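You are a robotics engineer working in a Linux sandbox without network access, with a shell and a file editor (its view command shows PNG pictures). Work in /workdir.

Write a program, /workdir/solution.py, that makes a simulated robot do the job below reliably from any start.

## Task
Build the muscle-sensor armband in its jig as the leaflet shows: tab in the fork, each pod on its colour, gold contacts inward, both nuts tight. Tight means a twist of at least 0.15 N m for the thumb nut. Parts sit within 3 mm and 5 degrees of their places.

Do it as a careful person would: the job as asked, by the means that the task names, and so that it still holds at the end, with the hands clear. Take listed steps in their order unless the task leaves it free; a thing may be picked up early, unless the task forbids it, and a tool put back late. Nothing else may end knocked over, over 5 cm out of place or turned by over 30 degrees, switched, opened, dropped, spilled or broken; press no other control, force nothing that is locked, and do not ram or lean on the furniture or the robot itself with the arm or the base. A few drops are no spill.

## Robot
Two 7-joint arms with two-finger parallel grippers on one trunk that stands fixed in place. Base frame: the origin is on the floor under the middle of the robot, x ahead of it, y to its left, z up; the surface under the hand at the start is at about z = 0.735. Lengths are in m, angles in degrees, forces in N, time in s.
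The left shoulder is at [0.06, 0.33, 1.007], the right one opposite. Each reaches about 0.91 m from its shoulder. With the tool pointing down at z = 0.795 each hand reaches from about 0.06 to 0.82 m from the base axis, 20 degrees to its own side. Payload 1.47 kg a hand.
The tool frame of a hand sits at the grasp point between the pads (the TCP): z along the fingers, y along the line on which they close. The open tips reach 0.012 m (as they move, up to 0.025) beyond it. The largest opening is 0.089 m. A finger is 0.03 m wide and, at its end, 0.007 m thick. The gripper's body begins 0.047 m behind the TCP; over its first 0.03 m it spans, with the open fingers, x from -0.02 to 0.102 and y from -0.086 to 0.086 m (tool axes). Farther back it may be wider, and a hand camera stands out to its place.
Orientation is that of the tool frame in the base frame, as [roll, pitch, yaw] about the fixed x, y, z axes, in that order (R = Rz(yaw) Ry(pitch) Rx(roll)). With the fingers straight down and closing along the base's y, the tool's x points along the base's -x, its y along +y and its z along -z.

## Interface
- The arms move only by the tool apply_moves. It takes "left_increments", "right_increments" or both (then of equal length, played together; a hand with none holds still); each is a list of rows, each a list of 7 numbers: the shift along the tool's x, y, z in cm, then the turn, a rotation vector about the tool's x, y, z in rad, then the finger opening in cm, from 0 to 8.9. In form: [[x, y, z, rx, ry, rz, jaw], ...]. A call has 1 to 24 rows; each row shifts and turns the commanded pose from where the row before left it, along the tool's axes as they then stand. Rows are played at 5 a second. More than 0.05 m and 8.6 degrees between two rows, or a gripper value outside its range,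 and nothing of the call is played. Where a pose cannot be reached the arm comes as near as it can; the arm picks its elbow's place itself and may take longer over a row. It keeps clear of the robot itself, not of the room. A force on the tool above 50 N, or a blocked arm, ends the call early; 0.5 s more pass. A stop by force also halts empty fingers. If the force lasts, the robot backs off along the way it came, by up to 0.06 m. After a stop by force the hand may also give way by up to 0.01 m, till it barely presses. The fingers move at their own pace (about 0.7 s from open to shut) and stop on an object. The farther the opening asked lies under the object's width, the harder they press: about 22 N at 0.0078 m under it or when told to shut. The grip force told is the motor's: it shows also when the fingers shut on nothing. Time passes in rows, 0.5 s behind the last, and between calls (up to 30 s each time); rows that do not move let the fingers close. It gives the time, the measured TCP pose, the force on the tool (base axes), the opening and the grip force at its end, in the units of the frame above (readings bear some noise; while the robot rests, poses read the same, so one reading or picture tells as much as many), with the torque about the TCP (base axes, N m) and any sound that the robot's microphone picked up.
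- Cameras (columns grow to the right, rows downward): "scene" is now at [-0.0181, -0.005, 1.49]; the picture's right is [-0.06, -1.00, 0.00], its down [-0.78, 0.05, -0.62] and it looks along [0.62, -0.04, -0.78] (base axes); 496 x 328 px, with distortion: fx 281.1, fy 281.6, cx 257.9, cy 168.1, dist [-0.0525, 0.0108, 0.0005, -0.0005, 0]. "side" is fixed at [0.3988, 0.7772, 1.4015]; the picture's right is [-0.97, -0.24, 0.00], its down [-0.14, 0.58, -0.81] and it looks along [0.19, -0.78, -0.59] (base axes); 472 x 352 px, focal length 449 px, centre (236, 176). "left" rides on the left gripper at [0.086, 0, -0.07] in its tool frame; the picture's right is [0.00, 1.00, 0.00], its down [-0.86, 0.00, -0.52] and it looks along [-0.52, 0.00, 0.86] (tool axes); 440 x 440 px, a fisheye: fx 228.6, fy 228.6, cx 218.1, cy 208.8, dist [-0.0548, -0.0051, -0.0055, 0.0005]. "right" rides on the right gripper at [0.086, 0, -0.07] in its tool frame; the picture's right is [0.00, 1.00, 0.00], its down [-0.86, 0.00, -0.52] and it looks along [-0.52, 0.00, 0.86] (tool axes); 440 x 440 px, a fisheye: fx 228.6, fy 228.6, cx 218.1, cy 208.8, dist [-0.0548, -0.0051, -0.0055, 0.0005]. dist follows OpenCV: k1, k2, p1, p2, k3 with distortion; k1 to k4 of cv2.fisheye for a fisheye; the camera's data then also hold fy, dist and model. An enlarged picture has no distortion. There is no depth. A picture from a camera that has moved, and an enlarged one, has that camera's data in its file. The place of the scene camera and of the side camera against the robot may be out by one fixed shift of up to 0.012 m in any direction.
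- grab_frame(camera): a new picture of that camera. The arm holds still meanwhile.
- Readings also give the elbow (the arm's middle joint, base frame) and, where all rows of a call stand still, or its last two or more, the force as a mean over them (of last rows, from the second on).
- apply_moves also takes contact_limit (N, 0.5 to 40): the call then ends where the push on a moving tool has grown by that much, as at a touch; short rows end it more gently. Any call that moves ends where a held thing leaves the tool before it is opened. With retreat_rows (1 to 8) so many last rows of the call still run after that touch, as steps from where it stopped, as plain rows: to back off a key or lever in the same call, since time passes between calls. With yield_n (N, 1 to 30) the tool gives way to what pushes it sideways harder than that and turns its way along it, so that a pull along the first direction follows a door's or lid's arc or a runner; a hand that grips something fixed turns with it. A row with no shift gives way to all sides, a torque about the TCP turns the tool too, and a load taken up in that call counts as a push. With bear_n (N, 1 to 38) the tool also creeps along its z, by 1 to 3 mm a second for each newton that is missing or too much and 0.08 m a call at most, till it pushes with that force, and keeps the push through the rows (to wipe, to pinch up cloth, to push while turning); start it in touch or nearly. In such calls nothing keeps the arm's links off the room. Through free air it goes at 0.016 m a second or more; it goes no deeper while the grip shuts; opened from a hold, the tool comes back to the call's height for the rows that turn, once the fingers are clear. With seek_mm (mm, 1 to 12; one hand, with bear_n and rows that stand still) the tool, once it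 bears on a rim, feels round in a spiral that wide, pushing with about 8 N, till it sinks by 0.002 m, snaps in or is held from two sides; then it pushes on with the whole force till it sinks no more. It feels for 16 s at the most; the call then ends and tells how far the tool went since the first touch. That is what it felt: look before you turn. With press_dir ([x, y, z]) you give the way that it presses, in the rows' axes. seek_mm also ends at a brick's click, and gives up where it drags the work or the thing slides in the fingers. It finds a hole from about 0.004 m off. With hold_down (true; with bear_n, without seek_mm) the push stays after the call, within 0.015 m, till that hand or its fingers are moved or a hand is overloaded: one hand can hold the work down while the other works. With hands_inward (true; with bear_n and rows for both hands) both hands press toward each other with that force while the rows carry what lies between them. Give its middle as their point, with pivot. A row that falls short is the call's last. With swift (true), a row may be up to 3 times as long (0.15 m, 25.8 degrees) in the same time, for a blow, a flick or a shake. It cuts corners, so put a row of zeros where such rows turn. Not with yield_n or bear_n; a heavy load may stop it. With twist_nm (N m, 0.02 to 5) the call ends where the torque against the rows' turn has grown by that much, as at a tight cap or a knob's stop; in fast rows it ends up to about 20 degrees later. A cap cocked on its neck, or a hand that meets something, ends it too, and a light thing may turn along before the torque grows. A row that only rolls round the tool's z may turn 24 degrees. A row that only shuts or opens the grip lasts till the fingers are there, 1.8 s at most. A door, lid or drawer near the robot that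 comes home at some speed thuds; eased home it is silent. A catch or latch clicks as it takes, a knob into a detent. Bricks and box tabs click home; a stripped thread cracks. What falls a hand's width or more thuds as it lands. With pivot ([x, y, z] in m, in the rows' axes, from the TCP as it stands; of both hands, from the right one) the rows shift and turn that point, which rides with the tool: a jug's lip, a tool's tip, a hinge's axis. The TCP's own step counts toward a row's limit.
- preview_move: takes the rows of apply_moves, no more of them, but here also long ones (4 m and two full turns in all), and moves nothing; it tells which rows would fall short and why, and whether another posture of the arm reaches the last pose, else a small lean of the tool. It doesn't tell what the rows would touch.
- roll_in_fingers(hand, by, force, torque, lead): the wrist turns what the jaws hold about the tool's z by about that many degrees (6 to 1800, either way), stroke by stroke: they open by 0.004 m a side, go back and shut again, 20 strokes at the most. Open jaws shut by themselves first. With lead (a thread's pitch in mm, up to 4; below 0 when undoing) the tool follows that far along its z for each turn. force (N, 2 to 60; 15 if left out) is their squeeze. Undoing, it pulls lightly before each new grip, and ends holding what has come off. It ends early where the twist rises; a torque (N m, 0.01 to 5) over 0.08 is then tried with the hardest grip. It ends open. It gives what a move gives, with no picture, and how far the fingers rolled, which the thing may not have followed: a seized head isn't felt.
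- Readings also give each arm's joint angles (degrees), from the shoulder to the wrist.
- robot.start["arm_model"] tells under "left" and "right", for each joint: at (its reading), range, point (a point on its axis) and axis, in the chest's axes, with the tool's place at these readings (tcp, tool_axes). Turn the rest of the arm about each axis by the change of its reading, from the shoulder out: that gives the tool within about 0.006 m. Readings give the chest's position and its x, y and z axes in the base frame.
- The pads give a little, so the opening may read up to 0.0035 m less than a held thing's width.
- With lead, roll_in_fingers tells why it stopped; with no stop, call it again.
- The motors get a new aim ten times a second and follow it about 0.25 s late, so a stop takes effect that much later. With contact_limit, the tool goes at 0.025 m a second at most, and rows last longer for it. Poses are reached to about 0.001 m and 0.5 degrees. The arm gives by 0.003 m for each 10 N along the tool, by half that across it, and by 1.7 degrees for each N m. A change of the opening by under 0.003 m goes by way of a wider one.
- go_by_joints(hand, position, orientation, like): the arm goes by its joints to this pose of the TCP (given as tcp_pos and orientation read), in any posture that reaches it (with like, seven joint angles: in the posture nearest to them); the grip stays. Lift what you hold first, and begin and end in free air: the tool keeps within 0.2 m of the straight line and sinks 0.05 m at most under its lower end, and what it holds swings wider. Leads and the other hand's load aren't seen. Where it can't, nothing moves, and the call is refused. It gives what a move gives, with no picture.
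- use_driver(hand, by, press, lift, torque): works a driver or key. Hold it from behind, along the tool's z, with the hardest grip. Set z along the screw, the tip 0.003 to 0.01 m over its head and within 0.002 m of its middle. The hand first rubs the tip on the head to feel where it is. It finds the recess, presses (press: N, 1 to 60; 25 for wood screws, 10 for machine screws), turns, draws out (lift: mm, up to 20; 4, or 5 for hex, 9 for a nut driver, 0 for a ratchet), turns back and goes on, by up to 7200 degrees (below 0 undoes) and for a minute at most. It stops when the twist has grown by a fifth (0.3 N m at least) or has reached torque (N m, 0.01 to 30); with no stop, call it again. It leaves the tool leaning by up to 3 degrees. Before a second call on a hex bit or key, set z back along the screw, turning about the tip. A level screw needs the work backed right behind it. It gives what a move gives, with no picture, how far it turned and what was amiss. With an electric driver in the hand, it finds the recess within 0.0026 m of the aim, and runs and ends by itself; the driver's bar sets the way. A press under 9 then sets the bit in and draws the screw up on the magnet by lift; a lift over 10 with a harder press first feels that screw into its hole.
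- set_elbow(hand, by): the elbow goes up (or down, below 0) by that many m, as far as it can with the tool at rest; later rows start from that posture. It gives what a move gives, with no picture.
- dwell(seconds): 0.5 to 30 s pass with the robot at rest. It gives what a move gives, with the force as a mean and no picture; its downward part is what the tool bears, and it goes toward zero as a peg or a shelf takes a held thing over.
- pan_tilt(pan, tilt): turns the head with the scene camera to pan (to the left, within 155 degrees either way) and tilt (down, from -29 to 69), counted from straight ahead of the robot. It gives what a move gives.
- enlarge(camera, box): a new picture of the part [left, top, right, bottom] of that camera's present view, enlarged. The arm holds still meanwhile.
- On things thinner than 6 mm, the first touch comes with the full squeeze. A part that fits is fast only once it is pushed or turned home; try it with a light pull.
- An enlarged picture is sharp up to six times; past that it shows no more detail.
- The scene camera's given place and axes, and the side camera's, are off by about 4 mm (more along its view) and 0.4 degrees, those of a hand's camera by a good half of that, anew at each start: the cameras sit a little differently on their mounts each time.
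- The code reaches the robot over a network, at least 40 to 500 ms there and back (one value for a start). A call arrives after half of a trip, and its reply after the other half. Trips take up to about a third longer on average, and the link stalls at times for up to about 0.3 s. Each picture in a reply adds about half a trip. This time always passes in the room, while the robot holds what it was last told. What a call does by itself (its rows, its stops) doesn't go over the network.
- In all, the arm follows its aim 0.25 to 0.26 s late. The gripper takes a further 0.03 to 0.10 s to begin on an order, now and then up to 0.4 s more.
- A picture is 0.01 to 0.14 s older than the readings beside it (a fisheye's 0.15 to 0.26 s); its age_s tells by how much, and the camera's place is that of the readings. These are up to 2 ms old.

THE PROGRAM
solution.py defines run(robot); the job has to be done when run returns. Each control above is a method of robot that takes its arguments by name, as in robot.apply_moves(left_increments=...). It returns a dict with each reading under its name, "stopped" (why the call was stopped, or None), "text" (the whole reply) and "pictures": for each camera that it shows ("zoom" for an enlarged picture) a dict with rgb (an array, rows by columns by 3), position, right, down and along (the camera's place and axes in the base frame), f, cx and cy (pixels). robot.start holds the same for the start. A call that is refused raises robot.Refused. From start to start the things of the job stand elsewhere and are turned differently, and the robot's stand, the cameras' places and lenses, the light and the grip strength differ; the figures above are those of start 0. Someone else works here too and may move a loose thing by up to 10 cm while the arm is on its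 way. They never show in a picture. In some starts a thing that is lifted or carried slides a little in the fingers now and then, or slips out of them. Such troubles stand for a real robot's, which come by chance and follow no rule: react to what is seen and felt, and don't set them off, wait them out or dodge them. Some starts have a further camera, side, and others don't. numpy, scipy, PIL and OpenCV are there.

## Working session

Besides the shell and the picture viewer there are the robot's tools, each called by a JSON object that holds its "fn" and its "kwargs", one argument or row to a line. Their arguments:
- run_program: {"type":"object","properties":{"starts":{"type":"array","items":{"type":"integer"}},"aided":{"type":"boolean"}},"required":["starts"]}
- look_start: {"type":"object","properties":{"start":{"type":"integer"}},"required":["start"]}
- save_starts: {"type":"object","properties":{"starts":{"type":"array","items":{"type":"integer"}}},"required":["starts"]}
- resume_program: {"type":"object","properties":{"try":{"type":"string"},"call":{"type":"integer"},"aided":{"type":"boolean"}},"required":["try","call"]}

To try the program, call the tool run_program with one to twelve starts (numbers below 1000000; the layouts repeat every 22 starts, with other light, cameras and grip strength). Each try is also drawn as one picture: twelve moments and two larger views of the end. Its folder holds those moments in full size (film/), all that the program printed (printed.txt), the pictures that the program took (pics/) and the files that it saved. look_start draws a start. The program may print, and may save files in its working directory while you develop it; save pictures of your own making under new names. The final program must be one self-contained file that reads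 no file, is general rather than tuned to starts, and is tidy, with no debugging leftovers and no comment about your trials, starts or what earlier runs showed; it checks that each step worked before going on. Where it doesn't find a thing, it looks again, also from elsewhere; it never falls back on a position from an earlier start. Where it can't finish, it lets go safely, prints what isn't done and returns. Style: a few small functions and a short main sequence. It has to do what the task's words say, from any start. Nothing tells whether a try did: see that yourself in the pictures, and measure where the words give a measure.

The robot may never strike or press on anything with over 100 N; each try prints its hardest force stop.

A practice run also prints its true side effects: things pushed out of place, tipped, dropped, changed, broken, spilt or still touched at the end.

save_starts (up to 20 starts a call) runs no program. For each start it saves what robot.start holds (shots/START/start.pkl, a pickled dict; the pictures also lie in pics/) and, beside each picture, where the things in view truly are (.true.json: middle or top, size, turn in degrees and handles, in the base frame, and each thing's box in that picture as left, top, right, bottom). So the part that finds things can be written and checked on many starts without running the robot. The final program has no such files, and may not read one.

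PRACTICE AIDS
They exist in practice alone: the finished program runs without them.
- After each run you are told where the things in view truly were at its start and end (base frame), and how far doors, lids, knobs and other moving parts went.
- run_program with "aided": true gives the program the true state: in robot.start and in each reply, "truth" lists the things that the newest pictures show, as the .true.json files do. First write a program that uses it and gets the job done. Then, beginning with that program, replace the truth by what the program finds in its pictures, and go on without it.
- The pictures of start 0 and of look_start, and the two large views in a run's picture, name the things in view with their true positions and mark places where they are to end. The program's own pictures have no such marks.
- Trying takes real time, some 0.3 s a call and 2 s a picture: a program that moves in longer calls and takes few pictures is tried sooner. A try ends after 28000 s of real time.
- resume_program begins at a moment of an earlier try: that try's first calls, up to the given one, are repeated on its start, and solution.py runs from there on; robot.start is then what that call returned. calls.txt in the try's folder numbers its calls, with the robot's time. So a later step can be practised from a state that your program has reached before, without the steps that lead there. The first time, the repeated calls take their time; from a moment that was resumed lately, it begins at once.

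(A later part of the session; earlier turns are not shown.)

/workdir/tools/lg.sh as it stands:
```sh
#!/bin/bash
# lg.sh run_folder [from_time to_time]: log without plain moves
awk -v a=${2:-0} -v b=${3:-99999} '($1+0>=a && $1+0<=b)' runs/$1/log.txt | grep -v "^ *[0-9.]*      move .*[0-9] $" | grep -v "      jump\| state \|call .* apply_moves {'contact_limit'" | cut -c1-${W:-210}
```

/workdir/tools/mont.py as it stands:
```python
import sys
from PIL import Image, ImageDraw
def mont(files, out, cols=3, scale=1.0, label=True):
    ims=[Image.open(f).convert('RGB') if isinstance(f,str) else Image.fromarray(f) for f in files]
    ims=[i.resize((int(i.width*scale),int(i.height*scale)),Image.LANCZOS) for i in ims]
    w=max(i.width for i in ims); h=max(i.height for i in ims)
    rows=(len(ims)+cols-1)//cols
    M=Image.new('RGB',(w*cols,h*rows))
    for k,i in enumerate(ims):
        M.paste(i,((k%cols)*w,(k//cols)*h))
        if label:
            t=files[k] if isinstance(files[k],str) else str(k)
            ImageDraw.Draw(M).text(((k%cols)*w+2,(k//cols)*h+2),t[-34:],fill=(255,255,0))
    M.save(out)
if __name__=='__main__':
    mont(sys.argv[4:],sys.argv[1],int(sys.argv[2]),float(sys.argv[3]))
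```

```bash
cd /workdir; W=190 tools/lg.sh 026_start11 1400 99999 | grep -v "lower: sunk" | head -120
```

```text
1413.6   inspect red pod True o038 g0.82 m85 (738.3 158.6 745.1|yaw -143.1 tilt 7.8) d[-0.4 -0.3 -1.3] r[ 0.1 -0.1 -0.1]  real 17
1413.6   plan red pod ('left', '(4.0 -0.8 50.0|yaw 180.0 tilt 0.0)', 0.0168, '(737.6 152.1 794.7|yaw 36.9 tilt 5.0)') real 4.8
1439.4   measure red pod o039 g0.89 m88 (736.9 157.8 822.6|yaw -143.2 tilt 2.5) in tool d[-0.4  0.7 -0.3] r[-2.1 -1.6 -0.2] 
1448.6      move 682 left 2 {'step': 0.001, 'contact_limit': 4} (732.7 154.4 801.4|yaw 36.0 tilt 2.5) d[ 1.  -1.8 10.1] r[-0.1 -0.1 -0.1] F [0.2, -1.2, 0.1] gap 16.7 21.6 ey 0.25 q3 -1 q7 52
1452.0      move 684 left 2 {'step': 0.001, 'contact_limit': 4} (731.4 156.5 804.1|yaw 36.0 tilt 2.7) d[-0.1  0.  12.8] r[ 0.1 -0.1 -0.1] F [0.2, -0.1, 0.8] gap 16.7 20.3 ey 0.26 q3 -1 q7 52
1455.3      move 686 left 2 {'step': 0.001, 'contact_limit': 4} (733.4 156.8 804.2|yaw 36.0 tilt 2.7) d[ 0.7 -0.2 12.9] r[ 0.1 -0.1 -0.1] F [0.3, 0.0, 0.8] gap 16.7 21.0 ey 0.26 q3 -1 q7 52 
1458.5      move 688 left 2 {'step': 0.001, 'contact_limit': 4} (731.5 156.5 804.1|yaw 36.0 tilt 2.7) d[ 1.   0.8 12.8] r[ 0.1 -0.1 -0.1] F [0.6, 0.8, 0.6] gap 16.7 20.6 ey 0.26 q3 -1 q7 52 
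1461.8      move 690 left 2 {'step': 0.001, 'contact_limit': 4} (730.8 156.3 804.0|yaw 36.0 tilt 2.7) d[ 0.8  1.1 12.7] r[ 0.1 -0.1 -0.1] F [0.5, 0.1, 0.3] gap 16.7 21.0 ey 0.26 q3 -1 q7 52 
1465.3      move 692 left 2 {'step': 0.001, 'contact_limit': 4} (731.4 157.7 804.2|yaw 36.0 tilt 2.7) d[-0.1 -0.8 12.9] r[ 0.1 -0.1 -0.1] F [0.0, -1.5, 0.2] gap 16.7 20.6 ey 0.26 q3 -1 q7 52
1468.8      move 694 left 2 {'step': 0.001, 'contact_limit': 4} (730.1 153.9 804.0|yaw 36.0 tilt 2.7) d[-0.1 -0.6 12.7] r[ 0.1 -0.1 -0.1] F [0.4, 1.1, 0.0] gap 16.7 21.0 ey 0.25 q3 -1 q7 52 
1473.0   measure red pod o040 g0.91 m90 (735.3 160.0 823.6|yaw -143.7 tilt 1.1) in tool d[-0.1 -1.7 -0.4] r[ 0.9 -0.3 -0. ] 
1482.3      move 701 left 2 {'step': 0.001, 'contact_limit': 4} (732.3 156.0 804.0|yaw 36.0 tilt 2.3) d[ 0.7 -0.2 13.4] r[ 0.3  0.1 -0.1] F [0.5, -0.4, 0.9] gap 16.7 20.8 ey 0.25 q3 -1 q7 52
1485.5      move 703 left 2 {'step': 0.001, 'contact_limit': 4} (730.7 156.0 804.1|yaw 36.0 tilt 2.2) d[ 0.1 -0.4 13.5] r[ 0.2  0.1 -0.1] F [0.1, -0.5, 0.5] gap 16.7 20.9 ey 0.26 q3 -1 q7 52
1488.7      move 705 left 2 {'step': 0.001, 'contact_limit': 4} (732.5 158.1 804.3|yaw 36.0 tilt 2.2) d[ 0.9  0.4 13.7] r[ 0.2  0.1 -0.1] F [0.0, -1.2, 0.4] gap 16.7 20.6 ey 0.26 q3 -1 q7 52
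1493.5      move 707 left 2 {'step': 0.001, 'contact_limit': 4} (732.9 154.7 795.3|yaw 36.1 tilt 2.1) d[1.1 0.3 4.7] r[0.1 0.1 0. ] F [0.6, -0.1, 0.0] gap 16.7 20.7 ey 0.25 q3 -1 q7 52 STOP
1495.3      move 708 left 1 {'step': 0.001, 'contact_limit': 12} (732.8 154.7 795.3|yaw 36.0 tilt 2.1) d[1.  0.3 5.7] r[ 0.  -0.1 -0.1] F [-0.4, -2.0, 6.6] gap 16.7 20.6 ey 0.26 q3 -1 q7 52 
1495.3   pushed: left 2.7
1498.7      move 710 left 2 {'step': 0.015} (732.2 154.8 858.1|yaw 36.1 tilt 2.0) d[ 0.2  2.5 -7.2] r[-0.1 -0.1  0.1] F [0.5, -0.2, -0.1] gap 22.0 0.0 ey 0.26 q3 -1 q7 52 STOP
1504.7   inspect red pod True o041 g0.62 m47 g0.85 m92 (736.3 158.2 745.4|yaw -144.0 tilt 7.9) d[ 0.2 -0.3  2. ] r[ 6.1  4.7 -0.4]  real 27
1504.7 RESULT red pod not seated (736.3 158.2 745.4|yaw -144.0 tilt 7.9)
1527.8 survey o042 real 22 total 1586 cpu 336 rss 225
1527.8   plan red pod ('left', '(4.0 -0.8 50.0|yaw 180.0 tilt 0.0)', 0.0168, '(735.7 151.5 795.0|yaw 36.0 tilt 5.7)') real 4.7
1527.8 TRANSFER red pod seat (736.3 158.2 745.4|yaw -144.0 tilt 7.9)
1549.2   inspect red pod True o043 g0.86 m91 (736.3 158.1 745.7|yaw -144.2 tilt 7.8) d[-0.  -0.2  0.3] r[-0.1  0.1 -0.2]  real 17
1549.2   plan red pod ('left', '(4.0 -0.8 50.0|yaw 180.0 tilt 0.0)', 0.0168, '(735.7 151.4 795.3|yaw 35.8 tilt 5.7)') real 3.9
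1573.5   measure red pod o044 g0.79 m83 (734.7 159.6 821.4|yaw -143.6 tilt 2.4) in tool d[-0.5 -1.2  1.2] r[ 1.5 -1.3  0.1] 
1584.9      move 743 left 2 {'step': 0.001, 'contact_limit': 4} (732.7 155.8 797.4|yaw 36.5 tilt 1.8) d[ 0.7 -0.6  4.9] r[ 0.1 -0.   0. ] F [0.4, 0.0, 1.1] gap 16.9 20.5 ey 0.26 q3 -0 q7 51 
1586.7      move 744 left 1 {'step': 0.001, 'contact_limit': 12} (733.4 155.9 797.1|yaw 36.6 tilt 2.0) d[ 1.4 -0.5  5.6] r[ 0.2 -0.2  0.1] F [-2.3, 0.0, 7.9] gap 16.9 20.6 ey 0.26 q3 -0 q7 5
1586.7   pushed: left 2.6
1589.7      move 746 left 2 {'step': 0.015} (732.2 155.2 860.8|yaw 36.6 tilt 1.8) d[ 1.2 -1.1 -6.3] r[-0.   0.2  0. ] F [0.5, -0.1, -0.5] gap 21.9 0.0 ey 0.26 q3 -0 q7 51 STOP
1590.7      move 747 left 1 {'step': 0.02} (704.5 187.2 862.0|yaw 36.6 tilt 1.8) d[-3.9 -0.1  1.2] r[-0.1 -0.1 -0. ] F [-0.1, 0.6, -1.1] gap 21.9 0.1 ey 0.28 q3 -1 q7 49 STOP
1594.0      move 750 left 1 {'step': 0.02} (753.3 125.2 858.7|yaw 36.6 tilt 1.6) d[ 2.9  0.4 -3. ] r[0.  0.1 0. ] F [-0.1, 0.0, 0.7] gap 21.9 0.1 ey 0.25 q3 -0 q7 53 STOP
1595.5   inspect red pod True o045 g0.56 m37 g0.83 m95 (737.2 158.6 745.2|yaw -143.1 tilt 7.9) d[1.1 0.1 1.7] r[6.4 4.4 0.5]  real 28
1595.5 RESULT red pod not seated (737.2 158.6 745.2|yaw -143.1 tilt 7.9)
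1620.4 survey o046 real 26 total 1712 cpu 383 rss 225
1620.4   plan red pod ('left', '(4.0 -0.8 50.0|yaw 180.0 tilt 0.0)', 0.0168, '(736.5 151.7 794.8|yaw 36.9 tilt 5.9)') real 4.5
1620.4 TRANSFER red pod aside (737.2 158.6 745.2|yaw -143.1 tilt 7.9)
1643.4   inspect red pod True o047 g0.84 m89 (737.1 158.6 745.7|yaw -143.2 tilt 7.8) d[-0.1 -0.   0.5] r[-0.4  0.4 -0.1]  real 16
1643.4   plan red pod ('left', '(4.0 -0.8 50.0|yaw 180.0 tilt 0.0)', 0.0168, '(736.7 151.9 795.3|yaw 36.8 tilt 5.7)') real 1.6
1664.7   measure red pod o048 g0.84 m94 (496.7 136.7 822.2|yaw -135.0 tilt 0.6) in tool d[-1.7 -0.6 -0.7] r[ 0.6 -0.2 -0.2] 
1674.7      move 780 left 2 {'step': 0.001, 'contact_limit': 4} (496.2 136.4 784.1|yaw 44.8 tilt 0.5) d[ 0.8 -0.1  1.3] r[ 0.2  0.1 -0. ] F [0.4, -0.3, -0.1] gap 16.9 21.4 ey 0.27 q3 0 q7 69
1683.9   inspect red pod True o049 g0.78 m80 (498.6 138.0 735.4|yaw -135.1 tilt 0.1) d[ 0.6 -0.   0.1] r[-0.1  0.1 -0.1]  real 14
1683.9 RESULT red pod not seated (498.6 138.0 735.4|yaw -135.1 tilt 0.1)
1692.5 survey o050 real 15 total 1809 cpu 408 rss 225
1692.5   plan black pod ('left', '(0.0 -0.8 50.0|yaw 180.0 tilt 0.0)', 0.0168, '(450.4 -80.2 784.8|yaw -23.1 tilt 0.0)') real 2.4
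1692.5 TRANSFER black pod seat (450.1 -80.9 734.8|yaw 156.9 tilt 0.0)
1709.5   inspect black pod True o051 g0.85 m99 (451.1 -81.0 735.2|yaw 156.3 tilt 0.5) d[ 1.  -0.1  0.4] r[ 0.3  0.4 -0.7]  real 19
1709.5   plan black pod ('left', '(0.0 -0.8 50.0|yaw 180.0 tilt 0.0)', 0.0168, '(451.8 -80.5 785.2|yaw -23.7 tilt 0.5)') real 3.4
1731.0   measure black pod o052 g0.82 m88 (672.9 159.5 820.4|yaw 144.9 tilt 2.3) in tool d[-1.5 -0.6  1.6] r[-0.3  2.4 -0.4] 
1741.3      move 813 left 2 {'step': 0.001, 'contact_limit': 4} (676.8 155.6 799.2|yaw -36.0 tilt 2.5) d[-1.2 -0.7  6.1] r[ 0.1 -0.1  0. ] F [0.5, -0.9, 0.8] gap 16.6 21.1 ey 0.26 q3 -1 q7 -
1743.6      move 814 left 1 {'step': 0.001, 'contact_limit': 12} (677.7 155.2 798.8|yaw -36.0 tilt 2.6) d[-0.3 -1.1  6.7] r[ 0.2 -0.   0. ] F [-4.3, -1.8, 10.8] gap 16.6 21.7 ey 0.26 q3 -1 q
1743.6   pushed: left 3.7
1747.3      move 816 left 2 {'step': 0.015} (680.2 154.8 862.1|yaw -36.0 tilt 2.6) d[ 0.2  1.9 -6.6] r[0. 0. 0.] F [-0.3, 0.0, -0.1] gap 22.2 0.0 ey 0.26 q3 -1 q7 -20 STOP
1753.1   inspect black pod True o053 g0.29 m40 g0.56 m35 g0.77 m79 (675.8 158.1 750.1|yaw 143.6 tilt 7.6) d[ 2.  -0.1  6.4] r[ 6.3  4.2 -0.9]  real 51
1753.1 RESULT black pod not seated (675.8 158.1 750.1|yaw 143.6 tilt 7.6)
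1785.8 survey o054 real 29 total 1962 cpu 465 rss 225
1785.8   plan black pod ('left', '(0.0 -0.8 50.0|yaw 180.0 tilt 0.0)', 0.0168, '(680.0 153.3 799.7|yaw -36.4 tilt 7.6)') real 1.8
1785.8 TRANSFER black pod seat (675.8 158.1 750.1|yaw 143.6 tilt 7.6)
1803.2   inspect black pod True o055 g0.78 m79 (675.4 158.1 749.4|yaw 143.4 tilt 7.1) d[-0.4  0.  -0.7] r[-0.4 -0.3 -0.2]  real 16
1803.2   plan black pod ('left', '(0.0 -0.8 50.0|yaw 180.0 tilt 0.0)', 0.0168, '(679.4 153.6 799.0|yaw -36.6 tilt 7.1)') real 1.6
1824.0   measure black pod o056 g0.81 m89 (674.2 157.7 821.8|yaw 144.5 tilt 1.6) in tool d[ 0.1 -0.4  0.8] r[-0.1  2.  -0.3] 
1834.1      move 847 left 2 {'step': 0.001, 'contact_limit': 4} (674.5 157.6 800.5|yaw -36.1 tilt 2.0) d[-1.2 -0.3  7.9] r[-0.1 -0.  -0.1] F [0.7, -2.8, 0.3] gap 16.9 20.9 ey 0.27 q3 1 q7 -2
1836.5      move 848 left 1 {'step': 0.001, 'contact_limit': 12} (675.7 157.0 798.3|yaw -36.1 tilt 2.1) d[ 0.  -0.9  6.7] r[ 0.  -0.  -0.1] F [-3.9, -2.6, 9.9] gap 16.9 20.9 ey 0.26 q3 1 q7 
1836.5   pushed: left 3.7
1840.1      move 850 left 2 {'step': 0.015} (677.3 156.7 860.8|yaw -36.3 tilt 2.1) d[-0.5  1.2 -7.5] r[-0.1  0.1 -0.2] F [-0.5, 0.3, 0.1] gap 21.8 0.0 ey 0.27 q3 1 q7 -20 STOP
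1845.8   inspect black pod True o057 g0.33 m39 g0.74 m75 (675.0 159.0 750.5|yaw 142.2 tilt 7.6) d[1.2 0.8 6.8] r[ 6.3  4.2 -2.3]  real 23
1845.8 RESULT black pod not seated (675.0 159.0 750.5|yaw 142.2 tilt 7.6)
1862.7 survey o058 real 23 total 2076 cpu 497 rss 225
1862.7   plan black pod ('left', '(0.0 -0.8 50.0|yaw 180.0 tilt 0.0)', 0.0168, '(679.2 154.1 800.1|yaw -37.8 tilt 7.6)') real 1.8
1862.7 TRANSFER black pod seat (675.0 159.0 750.5|yaw 142.2 tilt 7.6)
1880.0   inspect black pod True o059 g0.77 m78 (674.8 159.1 750.2|yaw 142.0 tilt 7.7) d[-0.3  0.1 -0.3] r[ 0.   0.1 -0.2]  real 17
1880.0   plan black pod ('left', '(0.0 -0.8 50.0|yaw 180.0 tilt 0.0)', 0.0168, '(679.0 154.2 799.8|yaw -38.0 tilt 7.7)') real 1.3
1898.1 TROUBLE the black pod is not in the fingers
1898.1 CLEAR the black pod is not in the fingers
1908.7      move 879 left 1 {'step': 0.002, 'contact_limit': 3} (491.5 212.5 811.5|yaw -37.8 tilt 7.5) d[ 1.3 -0.6 49.1] r[-0.3  0.1  0.2] F [0.3, -0.5, 0.1] gap 4.7 19.4 ey 0.30 q3 2 q7 -16
1913.8 survey o060 real 12 total 2144 cpu 514 rss 225
1913.8   found black pod 0.83 (489.4 217.5 735.3|yaw 143.1 tilt 0.0)
1913.8   plan black pod ('left', '(0.0 -0.8 50.0|yaw 180.0 tilt 0.0)', 0.0168, '(489.9 218.2 785.3|yaw -36.9 tilt 0.0)') real 2.1
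1913.8 TRANSFER black pod seat (489.4 217.5 735.3|yaw 143.1 tilt 0.0)
1930.5   inspect black pod True o061 g0.80 m90 (487.9 218.6 734.8|yaw 142.1 tilt 0.3) d[-1.6  1.1 -0.5] r[ 0.3  0.2 -1.1]  real 14
1930.5   plan black pod ('left', '(0.0 -0.8 50.0|yaw 180.0 tilt 0.0)', 0.0168, '(488.5 219.0 784.8|yaw -37.9 tilt 0.3)') real 1.6
1949.8   measure black pod o062 g0.81 m89 (674.2 158.1 821.6|yaw 144.5 tilt 2.5) in tool d[ 0.7 -0.5  0.5] r[-0.3  2.4 -0.3] 
1959.4      move 906 left 2 {'step': 0.001, 'contact_limit': 4} (675.7 157.7 801.6|yaw -36.1 tilt 2.4) d[-0.3  0.   9.6] r[-0.3 -0.  -0.1] F [0.5, -1.8, 0.6] gap 16.8 20.5 ey 0.26 q3 1 q7 -1
1964.2      move 908 left 2 {'step': 0.001, 'contact_limit': 4} (677.3 157.4 800.1|yaw -36.0 tilt 2.5) d[ 0.3 -0.3  8.1] r[-0.  -0.1  0. ] F [0.4, -0.6, 0.6] gap 16.8 21.2 ey 0.26 q3 1 q7 -1
1967.1      move 909 left 1 {'step': 0.001, 'contact_limit': 12} (677.8 157.1 799.8|yaw -36.0 tilt 2.5) d[ 0.8 -0.6  8.8] r[-0.1 -0.   0. ] F [-0.2, -0.8, 2.9] gap 16.8 21.0 ey 0.26 q3 1 q7 
1967.1   pushed: left 5.8
1971.2      move 911 left 2 {'step': 0.001, 'contact_limit': 4} (675.6 158.1 800.2|yaw -36.1 tilt 2.4) d[-0.4 -0.8  8.2] r[-0.3 -0.  -0.1] F [0.8, -2.1, 0.9] gap 16.8 20.7 ey 0.27 q3 1 q7 -1
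1974.0      move 912 left 1 {'step': 0.001, 'contact_limit': 12} (676.0 156.9 798.2|yaw -36.0 tilt 2.4) d[-0.  -2.   7.2] r[-0.3 -0.   0. ] F [-0.6, -2.0, 1.3] gap 16.8 20.5 ey 0.26 q3 1 q7 
1974.0   pushed: left 4.2
1982.4    flipped black 0.29 35 -> 0.35 45
1982.4   inspect black pod True o063 g0.29 m35 g0.35 m45 g0.37 m47 g0.41 m55 g0.45 m59 (655.9 170.0 789.8|yaw 95.6 tilt 55.2) d[-17.9  11.8  46.1] r[-89.3 114.5 -71.3]  real 46
1982.4 RESULT black pod not seated (655.9 170.0 789.8|yaw 95.6 tilt 55.2)
2015.0 survey o064 real 97 total 2359 cpu 634 rss 225
2015.0   found black pod 0.59 (684.6 155.4 743.3|yaw 138.4 tilt 0.0)
2015.0 SEEK black pod 0.5936557483094925 (684.6 155.4 743.3|yaw 138.4 tilt 0.0) [array([0.7, 0.2, 0.8])]
2055.1    flipped black 0.36 49 -> 0.38 53
2055.1    flipped black 0.47 56 -> 0.50 60
2055.1   inspect black pod True o065 g0.36 m49 g0.38 m53 g0.47 m56 g0.50 m60 g0.50 m59 g0.51 m60 (682.0 150.4 803.6|yaw -45.0 tilt 13.0) d[-2.6 -5.  60.3] r[-114.4 -121.7    1.8]  real 45
2055.1   sought 1.00 (682.0 150.4 803.6|yaw -45.0 tilt 13.0)
2055.1   plan black pod ('left', '(-18.2 -0.8 25.5|yaw 0.0 tilt 60.0)', 0.0168, '(665.5 167.1 782.8|yaw -43.0 tilt 47.1)') real 12.8
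2055.1 TRANSFER black pod seat (682.0 150.4 803.6|yaw -45.0 tilt 13.0)
2093.6   inspect black pod True o066 g0.52 m28 (679.8 152.4 803.5|yaw -36.7 tilt 8.0) d[-2.3  1.9 -0.1] r[-0.4 -6.8  7.6]  real 15
2093.6   plan black pod ('left', '(-18.2 -0.8 25.5|yaw 0.0 tilt 60.0)', 0.0168, '(663.8 166.7 780.6|yaw -40.4 tilt 52.5)') real 13.7
2128.8   measure black pod o067 g0.53 m39 (512.3 219.8 851.2|yaw -154.2 tilt 88.8) in tool d[-0.3 -1.3  1.8] r[-0.4 -1.4  0.2] 
2135.2      move 951 left 2 {'step': 0.004, 'contact_limit': 4} (487.6 219.6 819.7|yaw 0.2 tilt 28.9) d[-0.6  0.8 44.2] r[-0.1  0.2 -0. ] F [0.3, -0.2, -1.3] gap 18.1 20.9 ey 0.29 q3 0 q7 9 
2138.3    flipped black 0.59 42 -> 0.62 72
2138.3   measure black pod o068 g0.59 m42 g0.62 m72 (458.0 221.4 852.9|yaw -14.9 tilt 86.9) in tool d[-49.1  -1.3  25.9] r[ -0.9 177.1   0.2] 
2146.2   measure black pod o069 g0.86 m78 (675.3 159.4 826.7|yaw 144.6 tilt 0.3) in tool d[ 0.  -1.6  0.5] r[ 0.3 -0.2 -0. ] 
2157.1      move 960 left 2 {'step': 0.001, 'contact_limit': 4} (657.7 169.6 774.7|yaw -34.4 tilt 63.9) d[-0.4 -1.3  3.3] r[ 0.1 -0.1  0.2] F [1.3, -2.6, -1.4] gap 18.1 20.5 ey 0.29 q3 -4 q7
2158.6      move 961 left 1 {'step': 0.001, 'contact_limit': 12} (657.7 169.7 774.0|yaw -34.7 tilt 64.1) d[-0.4 -1.2  3.6] r[ 0.1 -0.3  0. ] F [-2.8, -3.5, 4.7] gap 18.1 21.0 ey 0.29 q3 -4 q
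2158.6   pushed: left 0.6
2164.0      move 964 left 1 {'step': 0.02} (626.1 245.1 843.1|yaw -33.9 tilt 63.8) d[-0.4  2.5 -4.3] r[-0.2  0.5 -0. ] F [0.6, 0.0, -0.5] gap 23.4 0.0 ey 0.32 q3 -8 q7 -149 STOP
2168.9   inspect black pod True o070 g0.78 m88 (673.6 158.0 743.6|yaw 143.9 tilt 0.4) d[-0.2 -0.2 -0. ] r[ 0.2  0.1 -0.4]  real 14
2168.9 RESULT black pod done (673.6 158.0 743.6|yaw 143.9 tilt 0.4)
2179.6 survey o071 real 15 total 2587 cpu 721 rss 226
2179.6   plan white pod ('left', '(0.0 21.8 23.3|yaw 90.0 tilt 45.0)', 0.026, '(885.3 494.7 766.3|yaw -27.7 tilt 47.9)') real 1.8
2179.6 TRANSFER white pod seat (865.6 504.9 744.5|yaw 64.2 tilt 89.5)
2195.2   inspect white pod True o072 g0.85 m155 (865.3 504.7 744.7|yaw 64.3 tilt 89.9) d[-0.3 -0.2  0.2] r[0.1 0.6 0.1]  real 14
2195.2   plan white pod ('left', '(0.0 21.8 23.3|yaw 90.0 tilt 45.0)', 0.026, '(885.3 494.4 766.3|yaw -27.4 tilt 47.3)') real 1.8
2221.1   measure white pod o073 g0.73 m103 (506.0 238.8 852.4|yaw -44.5 tilt 88.2) in tool d[-0.1  0.9 -2.3] r[ 0.4 -2.  -0.3] 
```

```bash
cd /workdir; grep -n "go_by_joints" runs/026_start11/log.txt | cut -c1-520 | head -8
```

```text
176:1062.9    call 503 go_by_joints {'hand': 'right', 'position': [0.35246377560915887, -0.0834189245915038, 0.9322932326287188], 'orientation': [158.61737394323015, -23.382789054557957, -5.910897319608328], 'like': [56.38499889801396, -8.016256775941239, 0.0, 134.14300474501096, -32.499028269797435, 67.5413118779543, 83.11794534343305]} stopped: stopped (right hand): the arm was blocked; the commanded pose is now the measured one | the right forearm leant on something, up to 33 N / stops so far: 1 / stopped (right
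186:1074.7    call 512 go_by_joints {'hand': 'right', 'position': [0.35246377560915887, -0.0834189245915038, 0.9322932326287188], 'orientation': [158.61737394323015, -23.382789054557957, -5.910897319608328], 'like': [56.38499889801396, -8.016256775941239, 0.0, 134.14300474501096, -32.499028269797435, 67.5413118779543, 83.11794534343305]} stopped: stopped (right hand): the arm was blocked; the commanded pose is now the measured one | the right forearm leant on something, up to 35 N / stops so far: 2 / stopped (right
196:1086.9    call 521 go_by_joints {'hand': 'right', 'position': [0.35246377560915887, -0.0834189245915038, 0.9322932326287188], 'orientation': [158.61737394323015, -23.382789054557957, -5.910897319608328], 'like': [56.38499889801396, -8.016256775941239, 0.0, 134.14300474501096, -32.499028269797435, 67.5413118779543, 83.11794534343305]} stopped: stopped (right hand): the arm was blocked; the commanded pose is now the measured one | the right forearm leant on something, up to 48 N / stops so far: 3 / stopped (right
206:1102.4    call 530 go_by_joints {'hand': 'right', 'position': [0.35246377560915887, -0.0834189245915038, 0.9322932326287188], 'orientation': [158.61737394323015, -23.382789054557957, -5.910897319608328], 'like': [56.38499889801396, -8.016256775941239, 0.0, 134.14300474501096, -32.499028269797435, 67.5413118779543, 83.11794534343305]} stopped: stopped (right hand): the arm was blocked; the commanded pose is now the measured one | the right forearm leant on something, up to 40 N / stops so far: 4 / stopped (right
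216:1118.6    call 539 go_by_joints {'hand': 'right', 'position': [0.35246377560915887, -0.0834189245915038, 0.9322932326287188], 'orientation': [158.61737394323015, -23.382789054557957, -5.910897319608328], 'like': [56.38499889801396, -8.016256775941239, 0.0, 134.14300474501096, -32.499028269797435, 67.5413118779543, 83.11794534343305]} stopped: stopped (right hand): the arm was blocked; the commanded pose is now the measured one | the right forearm leant on something, up to 40 N / stops so far: 5 / stopped (right
251:1213.2    call 576 go_by_joints {'hand': 'right', 'position': [0.27, -0.33, 1.02], 'orientation': [180.0, 0.0, 0.0], 'like': [0.028878026295364848, -55.91097740435843, 0.0, 150.08706185686427, 0.00452443165198151, 85.82290857299601, 0.03183224630446018]} stopped: stopped (right hand): the arm was blocked; the commanded pose is now the measured one | the right forearm leant on something, up to 61 N / stops so far: 6 / stopped (right hand): the arm was blocked; the commanded pose is now the measured one
692:2285.3    REFUSED go_by_joints was refused: it found no way there; nothing moved {'hand': 'left', 'position': [0.48078150079840165, -0.04321849920159812, 0.866506980612246], 'orientation': [180.0, -59.99999999999999, 45.0], 'like': [61.87853347545282, 38.042871516861766, 0.0, 93.62494505317986, -56.869919428603644, 81.691582121646, 133.74700482038162]}
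```

```bash
cd /workdir; W=190 tools/lg.sh 026_start11 2200 99999 | grep -v "lower: sunk" | head -70; sed -n 150,255p runs/026_start11/log.txt | grep -v "contact_limit" | cut -c1-220 | head -90
```

```text
2221.1   measure white pod o073 g0.73 m103 (506.0 238.8 852.4|yaw -44.5 tilt 88.2) in tool d[-0.1  0.9 -2.3] r[ 0.4 -2.  -0.3] 
2233.1      move 997 left 2 {'step': 0.001, 'contact_limit': 4} (488.9 219.9 766.3|yaw -135.6 tilt 47.0) d[1.2 0.2 2.6] r[-0.1 -0.1  0. ] F [-0.6, -0.8, -0.3] gap 26.4 20.8 ey 0.34 q3 3 q7 -
2242.3   inspect white pod True o074 g0.88 m152 (506.1 237.6 745.0|yaw -44.9 tilt 89.9) d[1.  0.5 0.7] r[-0.2 -0.1  0.1]  real 14
2242.3 RESULT white pod not seated (506.1 237.6 745.0|yaw -44.9 tilt 89.9)
2252.3 survey o075 real 13 total 2679 cpu 744 rss 226
2252.3   plan white pod ('left', '(0.0 24.4 42.4|yaw -90.0 tilt 60.0)', 0.026, '(476.1 207.7 769.4|yaw -134.8 tilt 29.9)') real 2.9
2252.3 TRANSFER white pod seat (506.1 237.6 745.0|yaw -44.9 tilt 89.9)
2267.6   inspect white pod True o076 g0.78 m106 (505.3 237.5 744.9|yaw -44.9 tilt 89.6) d[-0.8 -0.2 -0. ] r[ 0.3 -0.4  0.1]  real 13
2267.6   plan white pod ('left', '(0.0 24.4 42.4|yaw -90.0 tilt 60.0)', 0.026, '(475.1 207.3 768.9|yaw -134.7 tilt 30.5)') real 2.8
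2285.3    REFUSED go_by_joints was refused: it found no way there; nothing moved {'hand': 'left', 'position': [0.48078150079840165, -0.04321849920159812, 0.866506980612246], 'orientation': [
2287.5    call 1025 apply_moves {} stopped: stopped in row 7 (left hand): the held thing left the tool; the commanded pose is now the measured one | left joints allow a turn about the tool's
2287.5      move 1025 left 31 {'step': 0.02} (491.5 172.9 874.9|yaw -101.8 tilt 34.1) d[ 10.7 216.1   8.4] r[  71.6   86.8 -103.6] F [-0.2, -0.4, -1.1] gap 0.1 17.0 ey 0.29 q3 2 q7 -39 STOP
2287.5 TROUBLE the left arm was stopped on its way
2287.5 CLEAR the left arm was stopped on its way
2292.8 survey o077 real 20 total 2745 cpu 772 rss 226
2292.8   found white pod 0.74 (444.1 299.5 742.8|yaw -88.0 tilt 90.0)
2292.8 SEEK white pod 0.7445415047259974 (444.1 299.5 742.8|yaw -88.0 tilt 90.0) [array([0.5, 0.2, 0.9])]
2317.9   inspect white pod True o078 g0.76 m160 (443.5 300.2 742.5|yaw -88.4 tilt 89.9) d[-0.6  0.8 -0.2] r[-0.7 -0.1 -0.4]  real 14
2317.9   sought 1.00 (443.5 300.2 742.5|yaw -88.4 tilt 89.9)
2317.9   plan white pod ('left', '(-0.0 -26.0 42.4|yaw 90.0 tilt 60.0)', 0.026, '(485.9 301.8 768.6|yaw 1.2 tilt 29.9)') real 2.6
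2317.9 TRANSFER white pod seat (443.5 300.2 742.5|yaw -88.4 tilt 89.9)
2336.8   inspect white pod True o079 g0.78 m138 (443.9 299.9 743.5|yaw -88.4 tilt 89.8) d[ 0.4 -0.4  0.9] r[ 0.9  0.4 -0. ]  real 12
2336.8   plan white pod ('left', '(-0.0 -26.0 42.4|yaw 90.0 tilt 60.0)', 0.026, '(486.4 301.0 769.2|yaw 1.7 tilt 30.2)') real 2.0
2359.7   measure white pod o080 g0.70 m94 (486.9 220.2 821.9|yaw 179.6 tilt 0.3) in tool d[-2.7 -0.5 -0.5] r[-0.1 -0.1  0.1] 
2378.8   inspect white pod True o081 g0.79 m123 (486.5 217.7 735.1|yaw 179.7 tilt 0.3) d[ 0.5 -0.3 -0.1] r[ 0.3  0.  -0.3]  real 12
2378.8 RESULT white pod not seated (486.5 217.7 735.1|yaw 179.7 tilt 0.3)
2386.7 survey o082 real 13 total 2858 cpu 798 rss 226
2386.7   plan white pod ('left', '(4.0 -0.8 50.0|yaw 180.0 tilt 0.0)', 0.0168, '(482.5 218.2 785.1|yaw -0.3 tilt 0.3)') real 2.3
2386.7 TRANSFER white pod seat (486.5 217.7 735.1|yaw 179.7 tilt 0.3)
2401.8   inspect white pod True o083 g0.75 m84 (486.1 217.3 735.1|yaw -179.9 tilt 0.1) d[-0.4 -0.4 -0. ] r[-0.4 -0.   0.4]  real 12
2401.8   plan white pod ('left', '(4.0 -0.8 50.0|yaw 180.0 tilt 0.0)', 0.0168, '(482.1 218.1 785.1|yaw 0.1 tilt 0.1)') real 1.6
2420.0   measure white pod o084 g0.52 m51 (655.0 184.8 822.2|yaw 108.7 tilt 1.4) in tool d[ 0.1 -0.4  0.1] r[ 0.1  1.6 -0.1] 
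2429.9      move 1093 left 2 {'step': 0.001, 'contact_limit': 4} (654.1 187.2 794.1|yaw -71.9 tilt 1.7) d[-0.4 -0.   2.7] r[ 0.   0.1 -0.2] F [1.1, -0.1, 0.5] gap 16.9 20.7 ey 0.28 q3 1 q7 -
2429.9   pushed: left 0.7
2438.7   inspect white pod True o085 g0.73 m69 (654.1 184.9 743.4|yaw 108.0 tilt 0.3) d[-0.3  0.4 -0.3] r[-0.2 -0.  -0.4]  real 15
2438.7 RESULT white pod done (654.1 184.9 743.4|yaw 108.0 tilt 0.3)
2438.7 CLEAR None
2448.9 END real 2941
 992.4      move 471 left 1 {'step': 0.02} (713.8 108.5 848.9|yaw 120.7 tilt 2.9) d[1.1 0.2 0.2] r[-0.2 -0.2 -0.2] F [-0.4, -0.3, -0.5] gap 65.3 0.0 ey 0.25 q3 -2 q7 137 
 995.6      move 474 left 1 {'step': 0.02} (763.0 152.3 847.7|yaw 120.7 tilt 2.9) d[ 0.6 -1.8 -1.1] r[-0.2 -0.1 -0.2] F [-0.5, 0.4, -0.5] gap 65.3 0.0 ey 0.26 q3 -2 q7 133 
 997.1   inspect red pod True o017 g0.79 m150 (767.2 148.3 755.3|yaw 120.8 tilt 89.9) d[ 0.1 -0.4 -1. ] r[-1.2 -0.3  0. ]  real 16
 997.1   plan red pod ('left', '(1.5 -24.6 27.0|yaw 30.0 tilt 90.0)', 0.054, '(748.9 126.3 778.1|yaw 120.9 tilt 3.8)') real 3.3
1008.9      jump 477 left (746.7 130.4 848.3|yaw 120.9 tilt 3.8) d[-0.3 -0.2 -0. ] r[-0.   0.1 -0.2] elbow [0.3245, 0.2546, 1.1157] True
1010.0      move 478 left 1 {'step': 0.01} (748.5 129.3 828.1|yaw 120.7 tilt 3.8) d[1.2 0.1 0.1] r[-0.   0.1 -0.2] F [0.2, -0.3, 0.8] gap 65.3 0.0 ey 0.25 q3 -2 q7 134 
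1014.7      move 480 left 1 {} (747.3 125.7 777.8|yaw 120.7 tilt 3.8) d[-1.6 -0.6 -0.3] r[-0.   0.1 -0.2] F [0.3, 0.7, -0.6] gap 53.9 20.9 ey 0.25 q3 -2 q7 134 
1016.9      move 481 left 2 {'step': 0.015} (748.1 126.5 856.0|yaw 120.7 tilt 3.8) d[-0.8  0.2 -2.2] r[-0.   0.1 -0.2] F [-0.2, 0.1, 0.2] gap 53.9 21.0 ey 0.25 q3 -2 q7 135 
1019.5      jump 482 left (498.0 139.5 864.6|yaw 90.0 tilt 30.0) d[-0.9 -0.5 -0.3] r[ 0.1  0.2 -0.1] elbow [0.1458, 0.31, 1.2914] True
1021.0   measure red pod o018 g0.88 m158 (525.0 137.5 840.1|yaw 89.8 tilt 88.3) in tool d[-0.4  0.4 -0.2] r[ 1.4 -3.2 -0.5] 
1024.2      move 485 left 1 {} (498.5 138.4 863.6|yaw 89.5 tilt 26.9) d[ 0.5  0.4 -0.2] r[-0.  -0.1  0.2] F [-0.3, 0.7, 0.1] gap 53.9 20.6 ey 0.31 q3 2 q7 74 
1032.4   lower: sunk 11.0 left -3.0 d[ 0.2  0.5 -3. ] r[-0.  -0.1  0.2]
1033.4      move 488 left 1 {} (498.0 138.5 766.2|yaw 89.5 tilt 26.9) d[-0.   0.5 -1. ] r[-0.  -0.1  0.2] F [-0.1, -0.6, 0.4] gap 59.4 0.0 ey 0.29 q3 5 q7 60 
1035.4      move 489 left 2 {'step': 0.015} (496.0 171.2 850.9|yaw 89.4 tilt 26.8) d[-0.3  1.7 -1.6] r[ 0.1 -0.1  0.1] F [-0.4, -1.2, -0.6] gap 59.4 0.0 ey 0.31 q3 0 q7 69 
1036.4      move 490 left 1 {'step': 0.02} (458.6 171.8 850.5|yaw 89.4 tilt 26.9) d[ 2.2  2.3 -2. ] r[-0.  -0.2  0.1] F [-0.9, 1.0, -0.5] gap 59.4 0.0 ey 0.32 q3 1 q7 68 STOP
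1039.5      move 493 left 1 {'step': 0.02} (534.8 168.2 852.7|yaw 89.5 tilt 26.7) d[-1.5 -1.4 -0.9] r[0.1 0.2 0.1] F [-0.2, 0.6, -0.1] gap 59.4 0.1 ey 0.31 q3 -0 q7 71 
1041.0   inspect red pod True o019 g0.75 m160 (526.0 138.5 742.8|yaw 89.7 tilt 89.8) d[ 1.   0.5 -3. ] r[-2.9  0.2 -0.3]  real 16
1041.0 RESULT red pod not seated (526.0 138.5 742.8|yaw 89.7 tilt 89.8)
1041.0 state 495
1051.4      jump 496 left (270.0 450.0 1020.0|yaw 0.0 tilt 0.0) d[ 0.1 -0.2 -0.5] r[-0.1 -0.1 -0.1] elbow [-0.1026, 0.2391, 1.2429] True
1051.4 survey o020 real 19 total 974 cpu 130 rss 225
1051.4   plan red pod ('right', '(-0.0 -23.4 48.7|yaw -90.0 tilt 45.0)', 0.026, '(477.4 139.9 766.3|yaw 2.6 tilt 44.9)') real 4.0
1051.4 TRANSFER red pod seat (526.0 138.5 742.8|yaw 89.7 tilt 89.8)
1062.9    call 503 go_by_joints {'hand': 'right', 'position': [0.35246377560915887, -0.0834189245915038, 0.9322932326287188], 'orientation': [158.61737394323015, -23.382789054557957, -5.910897319608328], 'like': [56.3849
1062.9      jump 503 right (352.5 -83.4 932.3|yaw -5.9 tilt 31.3) d[ -32.3 -205.2   72.2] r[11.9 21.8  1.2] elbow [-0.082, -0.3753, 1.2667] False
1062.9 TROUBLE the right arm was stopped on its way
1062.9 CLEAR the right arm was stopped on its way
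1064.5      move 504 right 2 {'step': 0.015} (319.6 -273.9 1073.7|yaw -6.6 tilt 11.7) d[-1.8  0.4  0.7] r[ 0.1 -0.1  0.1] F [-0.1, 0.0, 0.7] gap 22.1 0.2 ey -0.37 q3 3 q7 27 
1065.9      jump 505 right (270.0 -330.0 1020.0|yaw 0.0 tilt 0.0) d[-1.  -0.3 -0.6] r[0.1 0.  0. ] elbow [-0.1527, -0.3296, 1.2111] True
1065.9 state 505
1065.9 survey o021 real 8 total 998 cpu 138 rss 225
1065.9   plan red pod ('right', '(-0.0 -23.4 48.7|yaw -90.0 tilt 45.0)', 0.026, '(477.4 139.9 766.3|yaw 2.6 tilt 44.9)') real 3.2
1065.9 TRANSFER red pod seat (526.0 138.5 742.8|yaw 89.7 tilt 89.8)
1074.7    call 512 go_by_joints {'hand': 'right', 'position': [0.35246377560915887, -0.0834189245915038, 0.9322932326287188], 'orientation': [158.61737394323015, -23.382789054557957, -5.910897319608328], 'like': [56.3849
1074.7      jump 512 right (352.5 -83.4 932.3|yaw -5.9 tilt 31.3) d[ -27.  -197.6   70.2] r[10.9 21.   0.3] elbow [-0.0701, -0.3764, 1.2696] False
1074.7 TROUBLE the right arm was stopped on its way
1074.7 CLEAR the right arm was stopped on its way
1076.3      move 513 right 2 {'step': 0.015} (325.8 -266.8 1071.4|yaw -7.6 tilt 12.9) d[-0.3 -1.5  0.7] r[ 0.   0.1 -0.1] F [-0.6, 0.5, 0.0] gap 22.1 0.0 ey -0.37 q3 3 q7 30 
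1077.9      jump 514 right (270.0 -330.0 1020.0|yaw 0.0 tilt 0.0) d[-0.2  0.1 -0.8] r[-0.1  0.1 -0.1] elbow [-0.1531, -0.3276, 1.2172] True
1077.9 state 514
1077.9 survey o022 real 8 total 1017 cpu 145 rss 225
1077.9   plan red pod ('right', '(-0.0 -23.4 48.7|yaw -90.0 tilt 45.0)', 0.026, '(477.4 139.9 766.3|yaw 2.6 tilt 44.9)') real 3.2
1077.9 TRANSFER red pod seat (526.0 138.5 742.8|yaw 89.7 tilt 89.8)
1086.9    call 521 go_by_joints {'hand': 'right', 'position': [0.35246377560915887, -0.0834189245915038, 0.9322932326287188], 'orientation': [158.61737394323015, -23.382789054557957, -5.910897319608328], 'like': [56.3849
1086.9      jump 521 right (352.5 -83.4 932.3|yaw -5.9 tilt 31.3) d[ -18.9 -185.5   67.4] r[ 9.3 20.1 -0.2] elbow [-0.0583, -0.3752, 1.2769] False
1086.9 TROUBLE the right arm was stopped on its way
1086.9 CLEAR the right arm was stopped on its way
1088.7      move 522 right 2 {'step': 0.015} (331.3 -251.8 1068.7|yaw -7.6 tilt 14.5) d[-1.9 -0.5  1.3] r[ 0.1 -0.   0.1] F [-0.1, 0.5, 0.1] gap 22.1 0.1 ey -0.37 q3 4 q7 34 
1090.4      jump 523 right (270.0 -330.0 1020.0|yaw 0.0 tilt 0.0) d[-0.4 -0.1 -0.7] r[ 0.1 -0.1  0. ] elbow [-0.1542, -0.3317, 1.212] True
1090.4 state 523
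1090.4 survey o023 real 9 total 1039 cpu 152 rss 225
1090.4   plan red pod ('right', '(-0.0 -23.4 48.7|yaw -90.0 tilt 45.0)', 0.026, '(477.4 139.9 766.3|yaw 2.6 tilt 44.9)') real 5.5
1090.4 TRANSFER red pod seat (526.0 138.5 742.8|yaw 89.7 tilt 89.8)
1102.4    call 530 go_by_joints {'hand': 'right', 'position': [0.35246377560915887, -0.0834189245915038, 0.9322932326287188], 'orientation': [158.61737394323015, -23.382789054557957, -5.910897319608328], 'like': [56.3849
1102.4      jump 530 right (352.5 -83.4 932.3|yaw -5.9 tilt 31.3) d[ -24.8 -195.3   69.5] r[10.3 20.6  0.3] elbow [-0.0706, -0.3738, 1.2687] False
1102.4 TROUBLE the right arm was stopped on its way
1102.4 CLEAR the right arm was stopped on its way
1104.0      move 531 right 2 {'step': 0.015} (326.5 -262.1 1070.2|yaw -7.4 tilt 13.4) d[-1.3  0.3  0.3] r[0.1 0.2 0. ] F [0.5, -0.6, -0.1] gap 22.1 0.1 ey -0.37 q3 4 q7 31 
1105.6      jump 532 right (270.0 -330.0 1020.0|yaw 0.0 tilt 0.0) d[-0.1  0.2 -0.3] r[-0.2  0.1  0.2] elbow [-0.1531, -0.3295, 1.2163] True
1105.6 state 532
1105.6 survey o024 real 11 total 1068 cpu 163 rss 225
1105.6   plan red pod ('right', '(-0.0 -23.4 48.7|yaw -90.0 tilt 45.0)', 0.026, '(477.4 139.9 766.3|yaw 2.6 tilt 44.9)') real 6.2
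1105.6 TRANSFER red pod seat (526.0 138.5 742.8|yaw 89.7 tilt 89.8)
1118.6    call 539 go_by_joints {'hand': 'right', 'position': [0.35246377560915887, -0.0834189245915038, 0.9322932326287188], 'orientation': [158.61737394323015, -23.382789054557957, -5.910897319608328], 'like': [56.3849
1118.6      jump 539 right (352.5 -83.4 932.3|yaw -5.9 tilt 31.3) d[ -29.  -200.5   71. ] r[11.4 21.3  0.8] elbow [-0.0723, -0.3748, 1.2675] False
1118.6 TROUBLE the right arm was stopped on its way
1118.6 CLEAR the right arm was stopped on its way
1120.2      move 540 right 2 {'step': 0.015} (325.5 -269.7 1070.7|yaw -7.0 tilt 12.2) d[ 1.2 -0.7 -1. ] r[ 0.1 -0.   0.1] F [0.9, -0.2, -0.1] gap 22.1 0.0 ey -0.37 q3 3 q7 28 
1121.5      jump 541 right (270.0 -330.0 1020.0|yaw 0.0 tilt 0.0) d[-0.1 -0.3 -0.1] r[ 0.1 -0.1  0.1] elbow [-0.1523, -0.3294, 1.2147] True
1121.5 state 541
1121.5 survey o025 real 11 total 1096 cpu 174 rss 225
1121.5   plan red pod ('right', '(-0.0 -23.4 48.7|yaw -90.0 tilt 45.0)', 0.026, '(477.4 139.9 766.3|yaw 2.6 tilt 44.9)') real 3.8
1121.5 TRANSFER red pod seat (526.0 138.5 742.8|yaw 89.7 tilt 89.8)
1133.8      jump 548 right (352.5 -83.4 932.3|yaw -5.9 tilt 31.3) d[ 0.   0.6 -0.1] r[-0.1 -0.   0.1] elbow [0.0675, -0.3193, 1.3027] True
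1135.5      jump 549 right (428.1 142.6 851.9|yaw 2.6 tilt 44.9) d[-0.3  0.3 -0.3] r[-0.   0.2 -0.1] elbow [0.1413, -0.1745, 1.2468] True
1136.5      move 550 right 1 {'step': 0.02} (424.5 182.6 851.2|yaw 2.4 tilt 44.6) d[ 0.6  0.2 -0.7] r[ 0.   0.2 -0.1] F [0.1, -0.5, 0.4] gap 36.8 0.0 ey -0.15 q3 2 q7 110 
1139.6      move 553 right 1 {'step': 0.02} (423.6 103.2 852.1|yaw 2.5 tilt 44.7) d[0.1 0.7 0.2] r[ 0.   0.1 -0. ] F [0.0, -0.4, 0.1] gap 36.8 0.0 ey -0.20 q3 -1 q7 115 
1141.2   inspect red pod True o026 g0.83 m195 (525.6 138.5 742.9|yaw 89.9 tilt 90.0) d[-0.4  0.   0.2] r[ 2.8 -0.2  0.1]  real 20
1141.2   plan red pod ('right', '(-0.0 -23.4 48.7|yaw -90.0 tilt 45.0)', 0.026, '(476.9 138.6 766.4|yaw -0.1 tilt 45.0)') real 9.8
1162.9      jump 556 right (427.4 138.8 850.9|yaw -0.1 tilt 45.0) d[0.1 0.4 0.4] r[ 0.  -0.1  0.2] elbow [0.1392, -0.1851, 1.2495] True
1164.7      move 557 right 1 {'step': 0.01} (442.0 138.9 801.5|yaw 0.1 tilt 45.2) d[ 0.5  0.1 -0.3] r[ 0.  -0.2  0.2] F [0.4, 0.0, -0.2] gap 36.8 0.0 ey -0.16 q3 -2 q7 123 
1168.9      move 559 right 1 {} (476.6 138.5 766.8|yaw 0.1 tilt 45.2) d[-0.3 -0.1  0.4] r[ 0.  -0.2  0.2] F [0.3, 0.0, 0.2] gap 25.9 20.9 ey -0.14 q3 -4 q7 124 
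1171.1      move 560 right 2 {'step': 0.015} (474.9 138.2 874.2|yaw 0.1 tilt 45.1) d[-2.  -0.4 -0.6] r[-0.1 -0.1  0.1] F [0.2, 0.7, -0.3] gap 25.9 21.3 ey -0.19 q3 -0 q7 110 
1176.5      jump 561 right (462.6 222.0 872.9|yaw 180.0 tilt 45.0) d[-0.5  0.6 -0.2] r[-0.   0.1  0. ] elbow [0.1633, -0.1372, 1.2088] True
1178.0   measure red pod o027 g0.79 m120 (486.2 223.6 823.2|yaw -90.0 tilt 0.2) in tool d[0.1 1.  0.9] r[-0.1  0.1  0. ] 
1182.3      move 564 right 1 {} (461.2 221.2 873.9|yaw 179.9 tilt 44.9) d[-0.6 -0.8  0.3] r[ 0.1  0.2 -0.1] F [-0.5, -0.2, -0.5] gap 25.9 21.4 ey -0.14 q3 3 q7 -75 
1190.2   lower: sunk 8.8 left -0.8 d[ 0.1 -0.1 -0.8] r[ 0.2  0.2 -0.1]
1191.2      move 567 right 1 {} (461.8 221.7 783.5|yaw 179.9 tilt 45.0) d[ 0.  -0.3  0.8] r[ 0.2  0.1 -0.1] F [-0.4, -0.4, 0.0] gap 31.5 0.0 ey -0.11 q3 -2 q7 -66 
1193.2      move 568 right 2 {'step': 0.015} (411.8 223.0 858.0|yaw 179.9 tilt 44.9) d[-0.4  0.9  0.2] r[ 0.2  0.2 -0.1] F [-0.8, -0.4, 0.5] gap 31.5 0.1 ey -0.14 q3 2 q7 -69 
1194.5      move 569 right 1 {'step': 0.02} (411.9 181.4 857.9|yaw 179.9 tilt 45.0) d[-0.3 -0.7 -0. ] r[ 0.2  0.1 -0.1] F [0.1, 0.1, 0.3] gap 31.5 0.1 ey -0.16 q3 1 q7 -66 
```

```bash
cd /workdir; ls runs/026_start11/*.jpg | awk -F/ '{print $3}' | tr '\n' ' '; python3 tools/mont.py v/m1.jpg 2 0.8 runs/026_start11/o041_*.jpg runs/026_start11/o045_*.jpg runs/026_start11/o053_*.jpg runs/026_start11/o057_*.jpg runs/026_start11/o063_*.jpg runs/026_start11/o070_*.jpg
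```

```text
o001_survey.jpg o002_inspect_redpod.jpg o003_held_redpod.jpg o004_inspect_redpod.jpg o005_survey.jpg o006_inspect_redpod.jpg o007_held_redpod.jpg o008_inspect_redpod.jpg o009_survey.jpg o010_inspect_redpod.jpg o011_held_redpod.jpg o012_inspect_redpod.jpg o013_survey.jpg o014_inspect_redpod.jpg o015_survey.jpg o016_inspect_redpod.jpg o017_inspect_redpod.jpg o018_held_redpod.jpg o019_inspect_redpod.jpg o020_survey.jpg o021_survey.jpg o022_survey.jpg o023_survey.jpg o024_survey.jpg o025_survey.jpg o026_inspect_redpod.jpg o027_held_redpod.jpg o028_inspect_redpod.jpg o029_survey.jpg o030_inspect_redpod.jpg o031_held_redpod.jpg o032_inspect_redpod.jpg o033_survey.jpg o034_inspect_redpod.jpg o035_held_redpod.jpg o036_inspect_redpod.jpg o037_survey.jpg o038_inspect_redpod.jpg o039_held_redpod.jpg o040_held_redpod.jpg o041_inspect_redpod.jpg o042_survey.jpg o043_inspect_redpod.jpg o044_held_redpod.jpg o045_inspect_redpod.jpg o046_survey.jpg o047_inspect_redpod.jpg o048_held_redpod.jpg o049_inspect_redpod.jpg o050_survey.jpg o051_inspect_blackpod.jpg o052_held_blackpod.jpg o053_inspect_blackpod.jpg o054_survey.jpg o055_inspect_blackpod.jpg o056_held_blackpod.jpg o057_inspect_blackpod.jpg o058_survey.jpg o059_inspect_blackpod.jpg o060_survey.jpg o061_inspect_blackpod.jpg o062_held_blackpod.jpg o063_inspect_blackpod.jpg o064_survey.jpg o065_inspect_blackpod.jpg o066_inspect_blackpod.jpg o067_held_blackpod.jpg o068_held_blackpod.jpg o069_held_blackpod.jpg o070_inspect_blackpod.jpg o071_survey.jpg o072_inspect_whitepod.jpg o073_held_whitepod.jpg o074_inspect_whitepod.jpg o075_survey.jpg o076_inspect_whitepod.jpg o077_survey.jpg o078_inspect_whitepod.jpg o079_inspect_whitepod.jpg o080_held_whitepod.jpg o081_inspect_whitepod.jpg o082_survey.jpg o083_inspect_whitepod.jpg o084_held_whitepod.jpg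 o085_inspect_whitepod.jpg 
```

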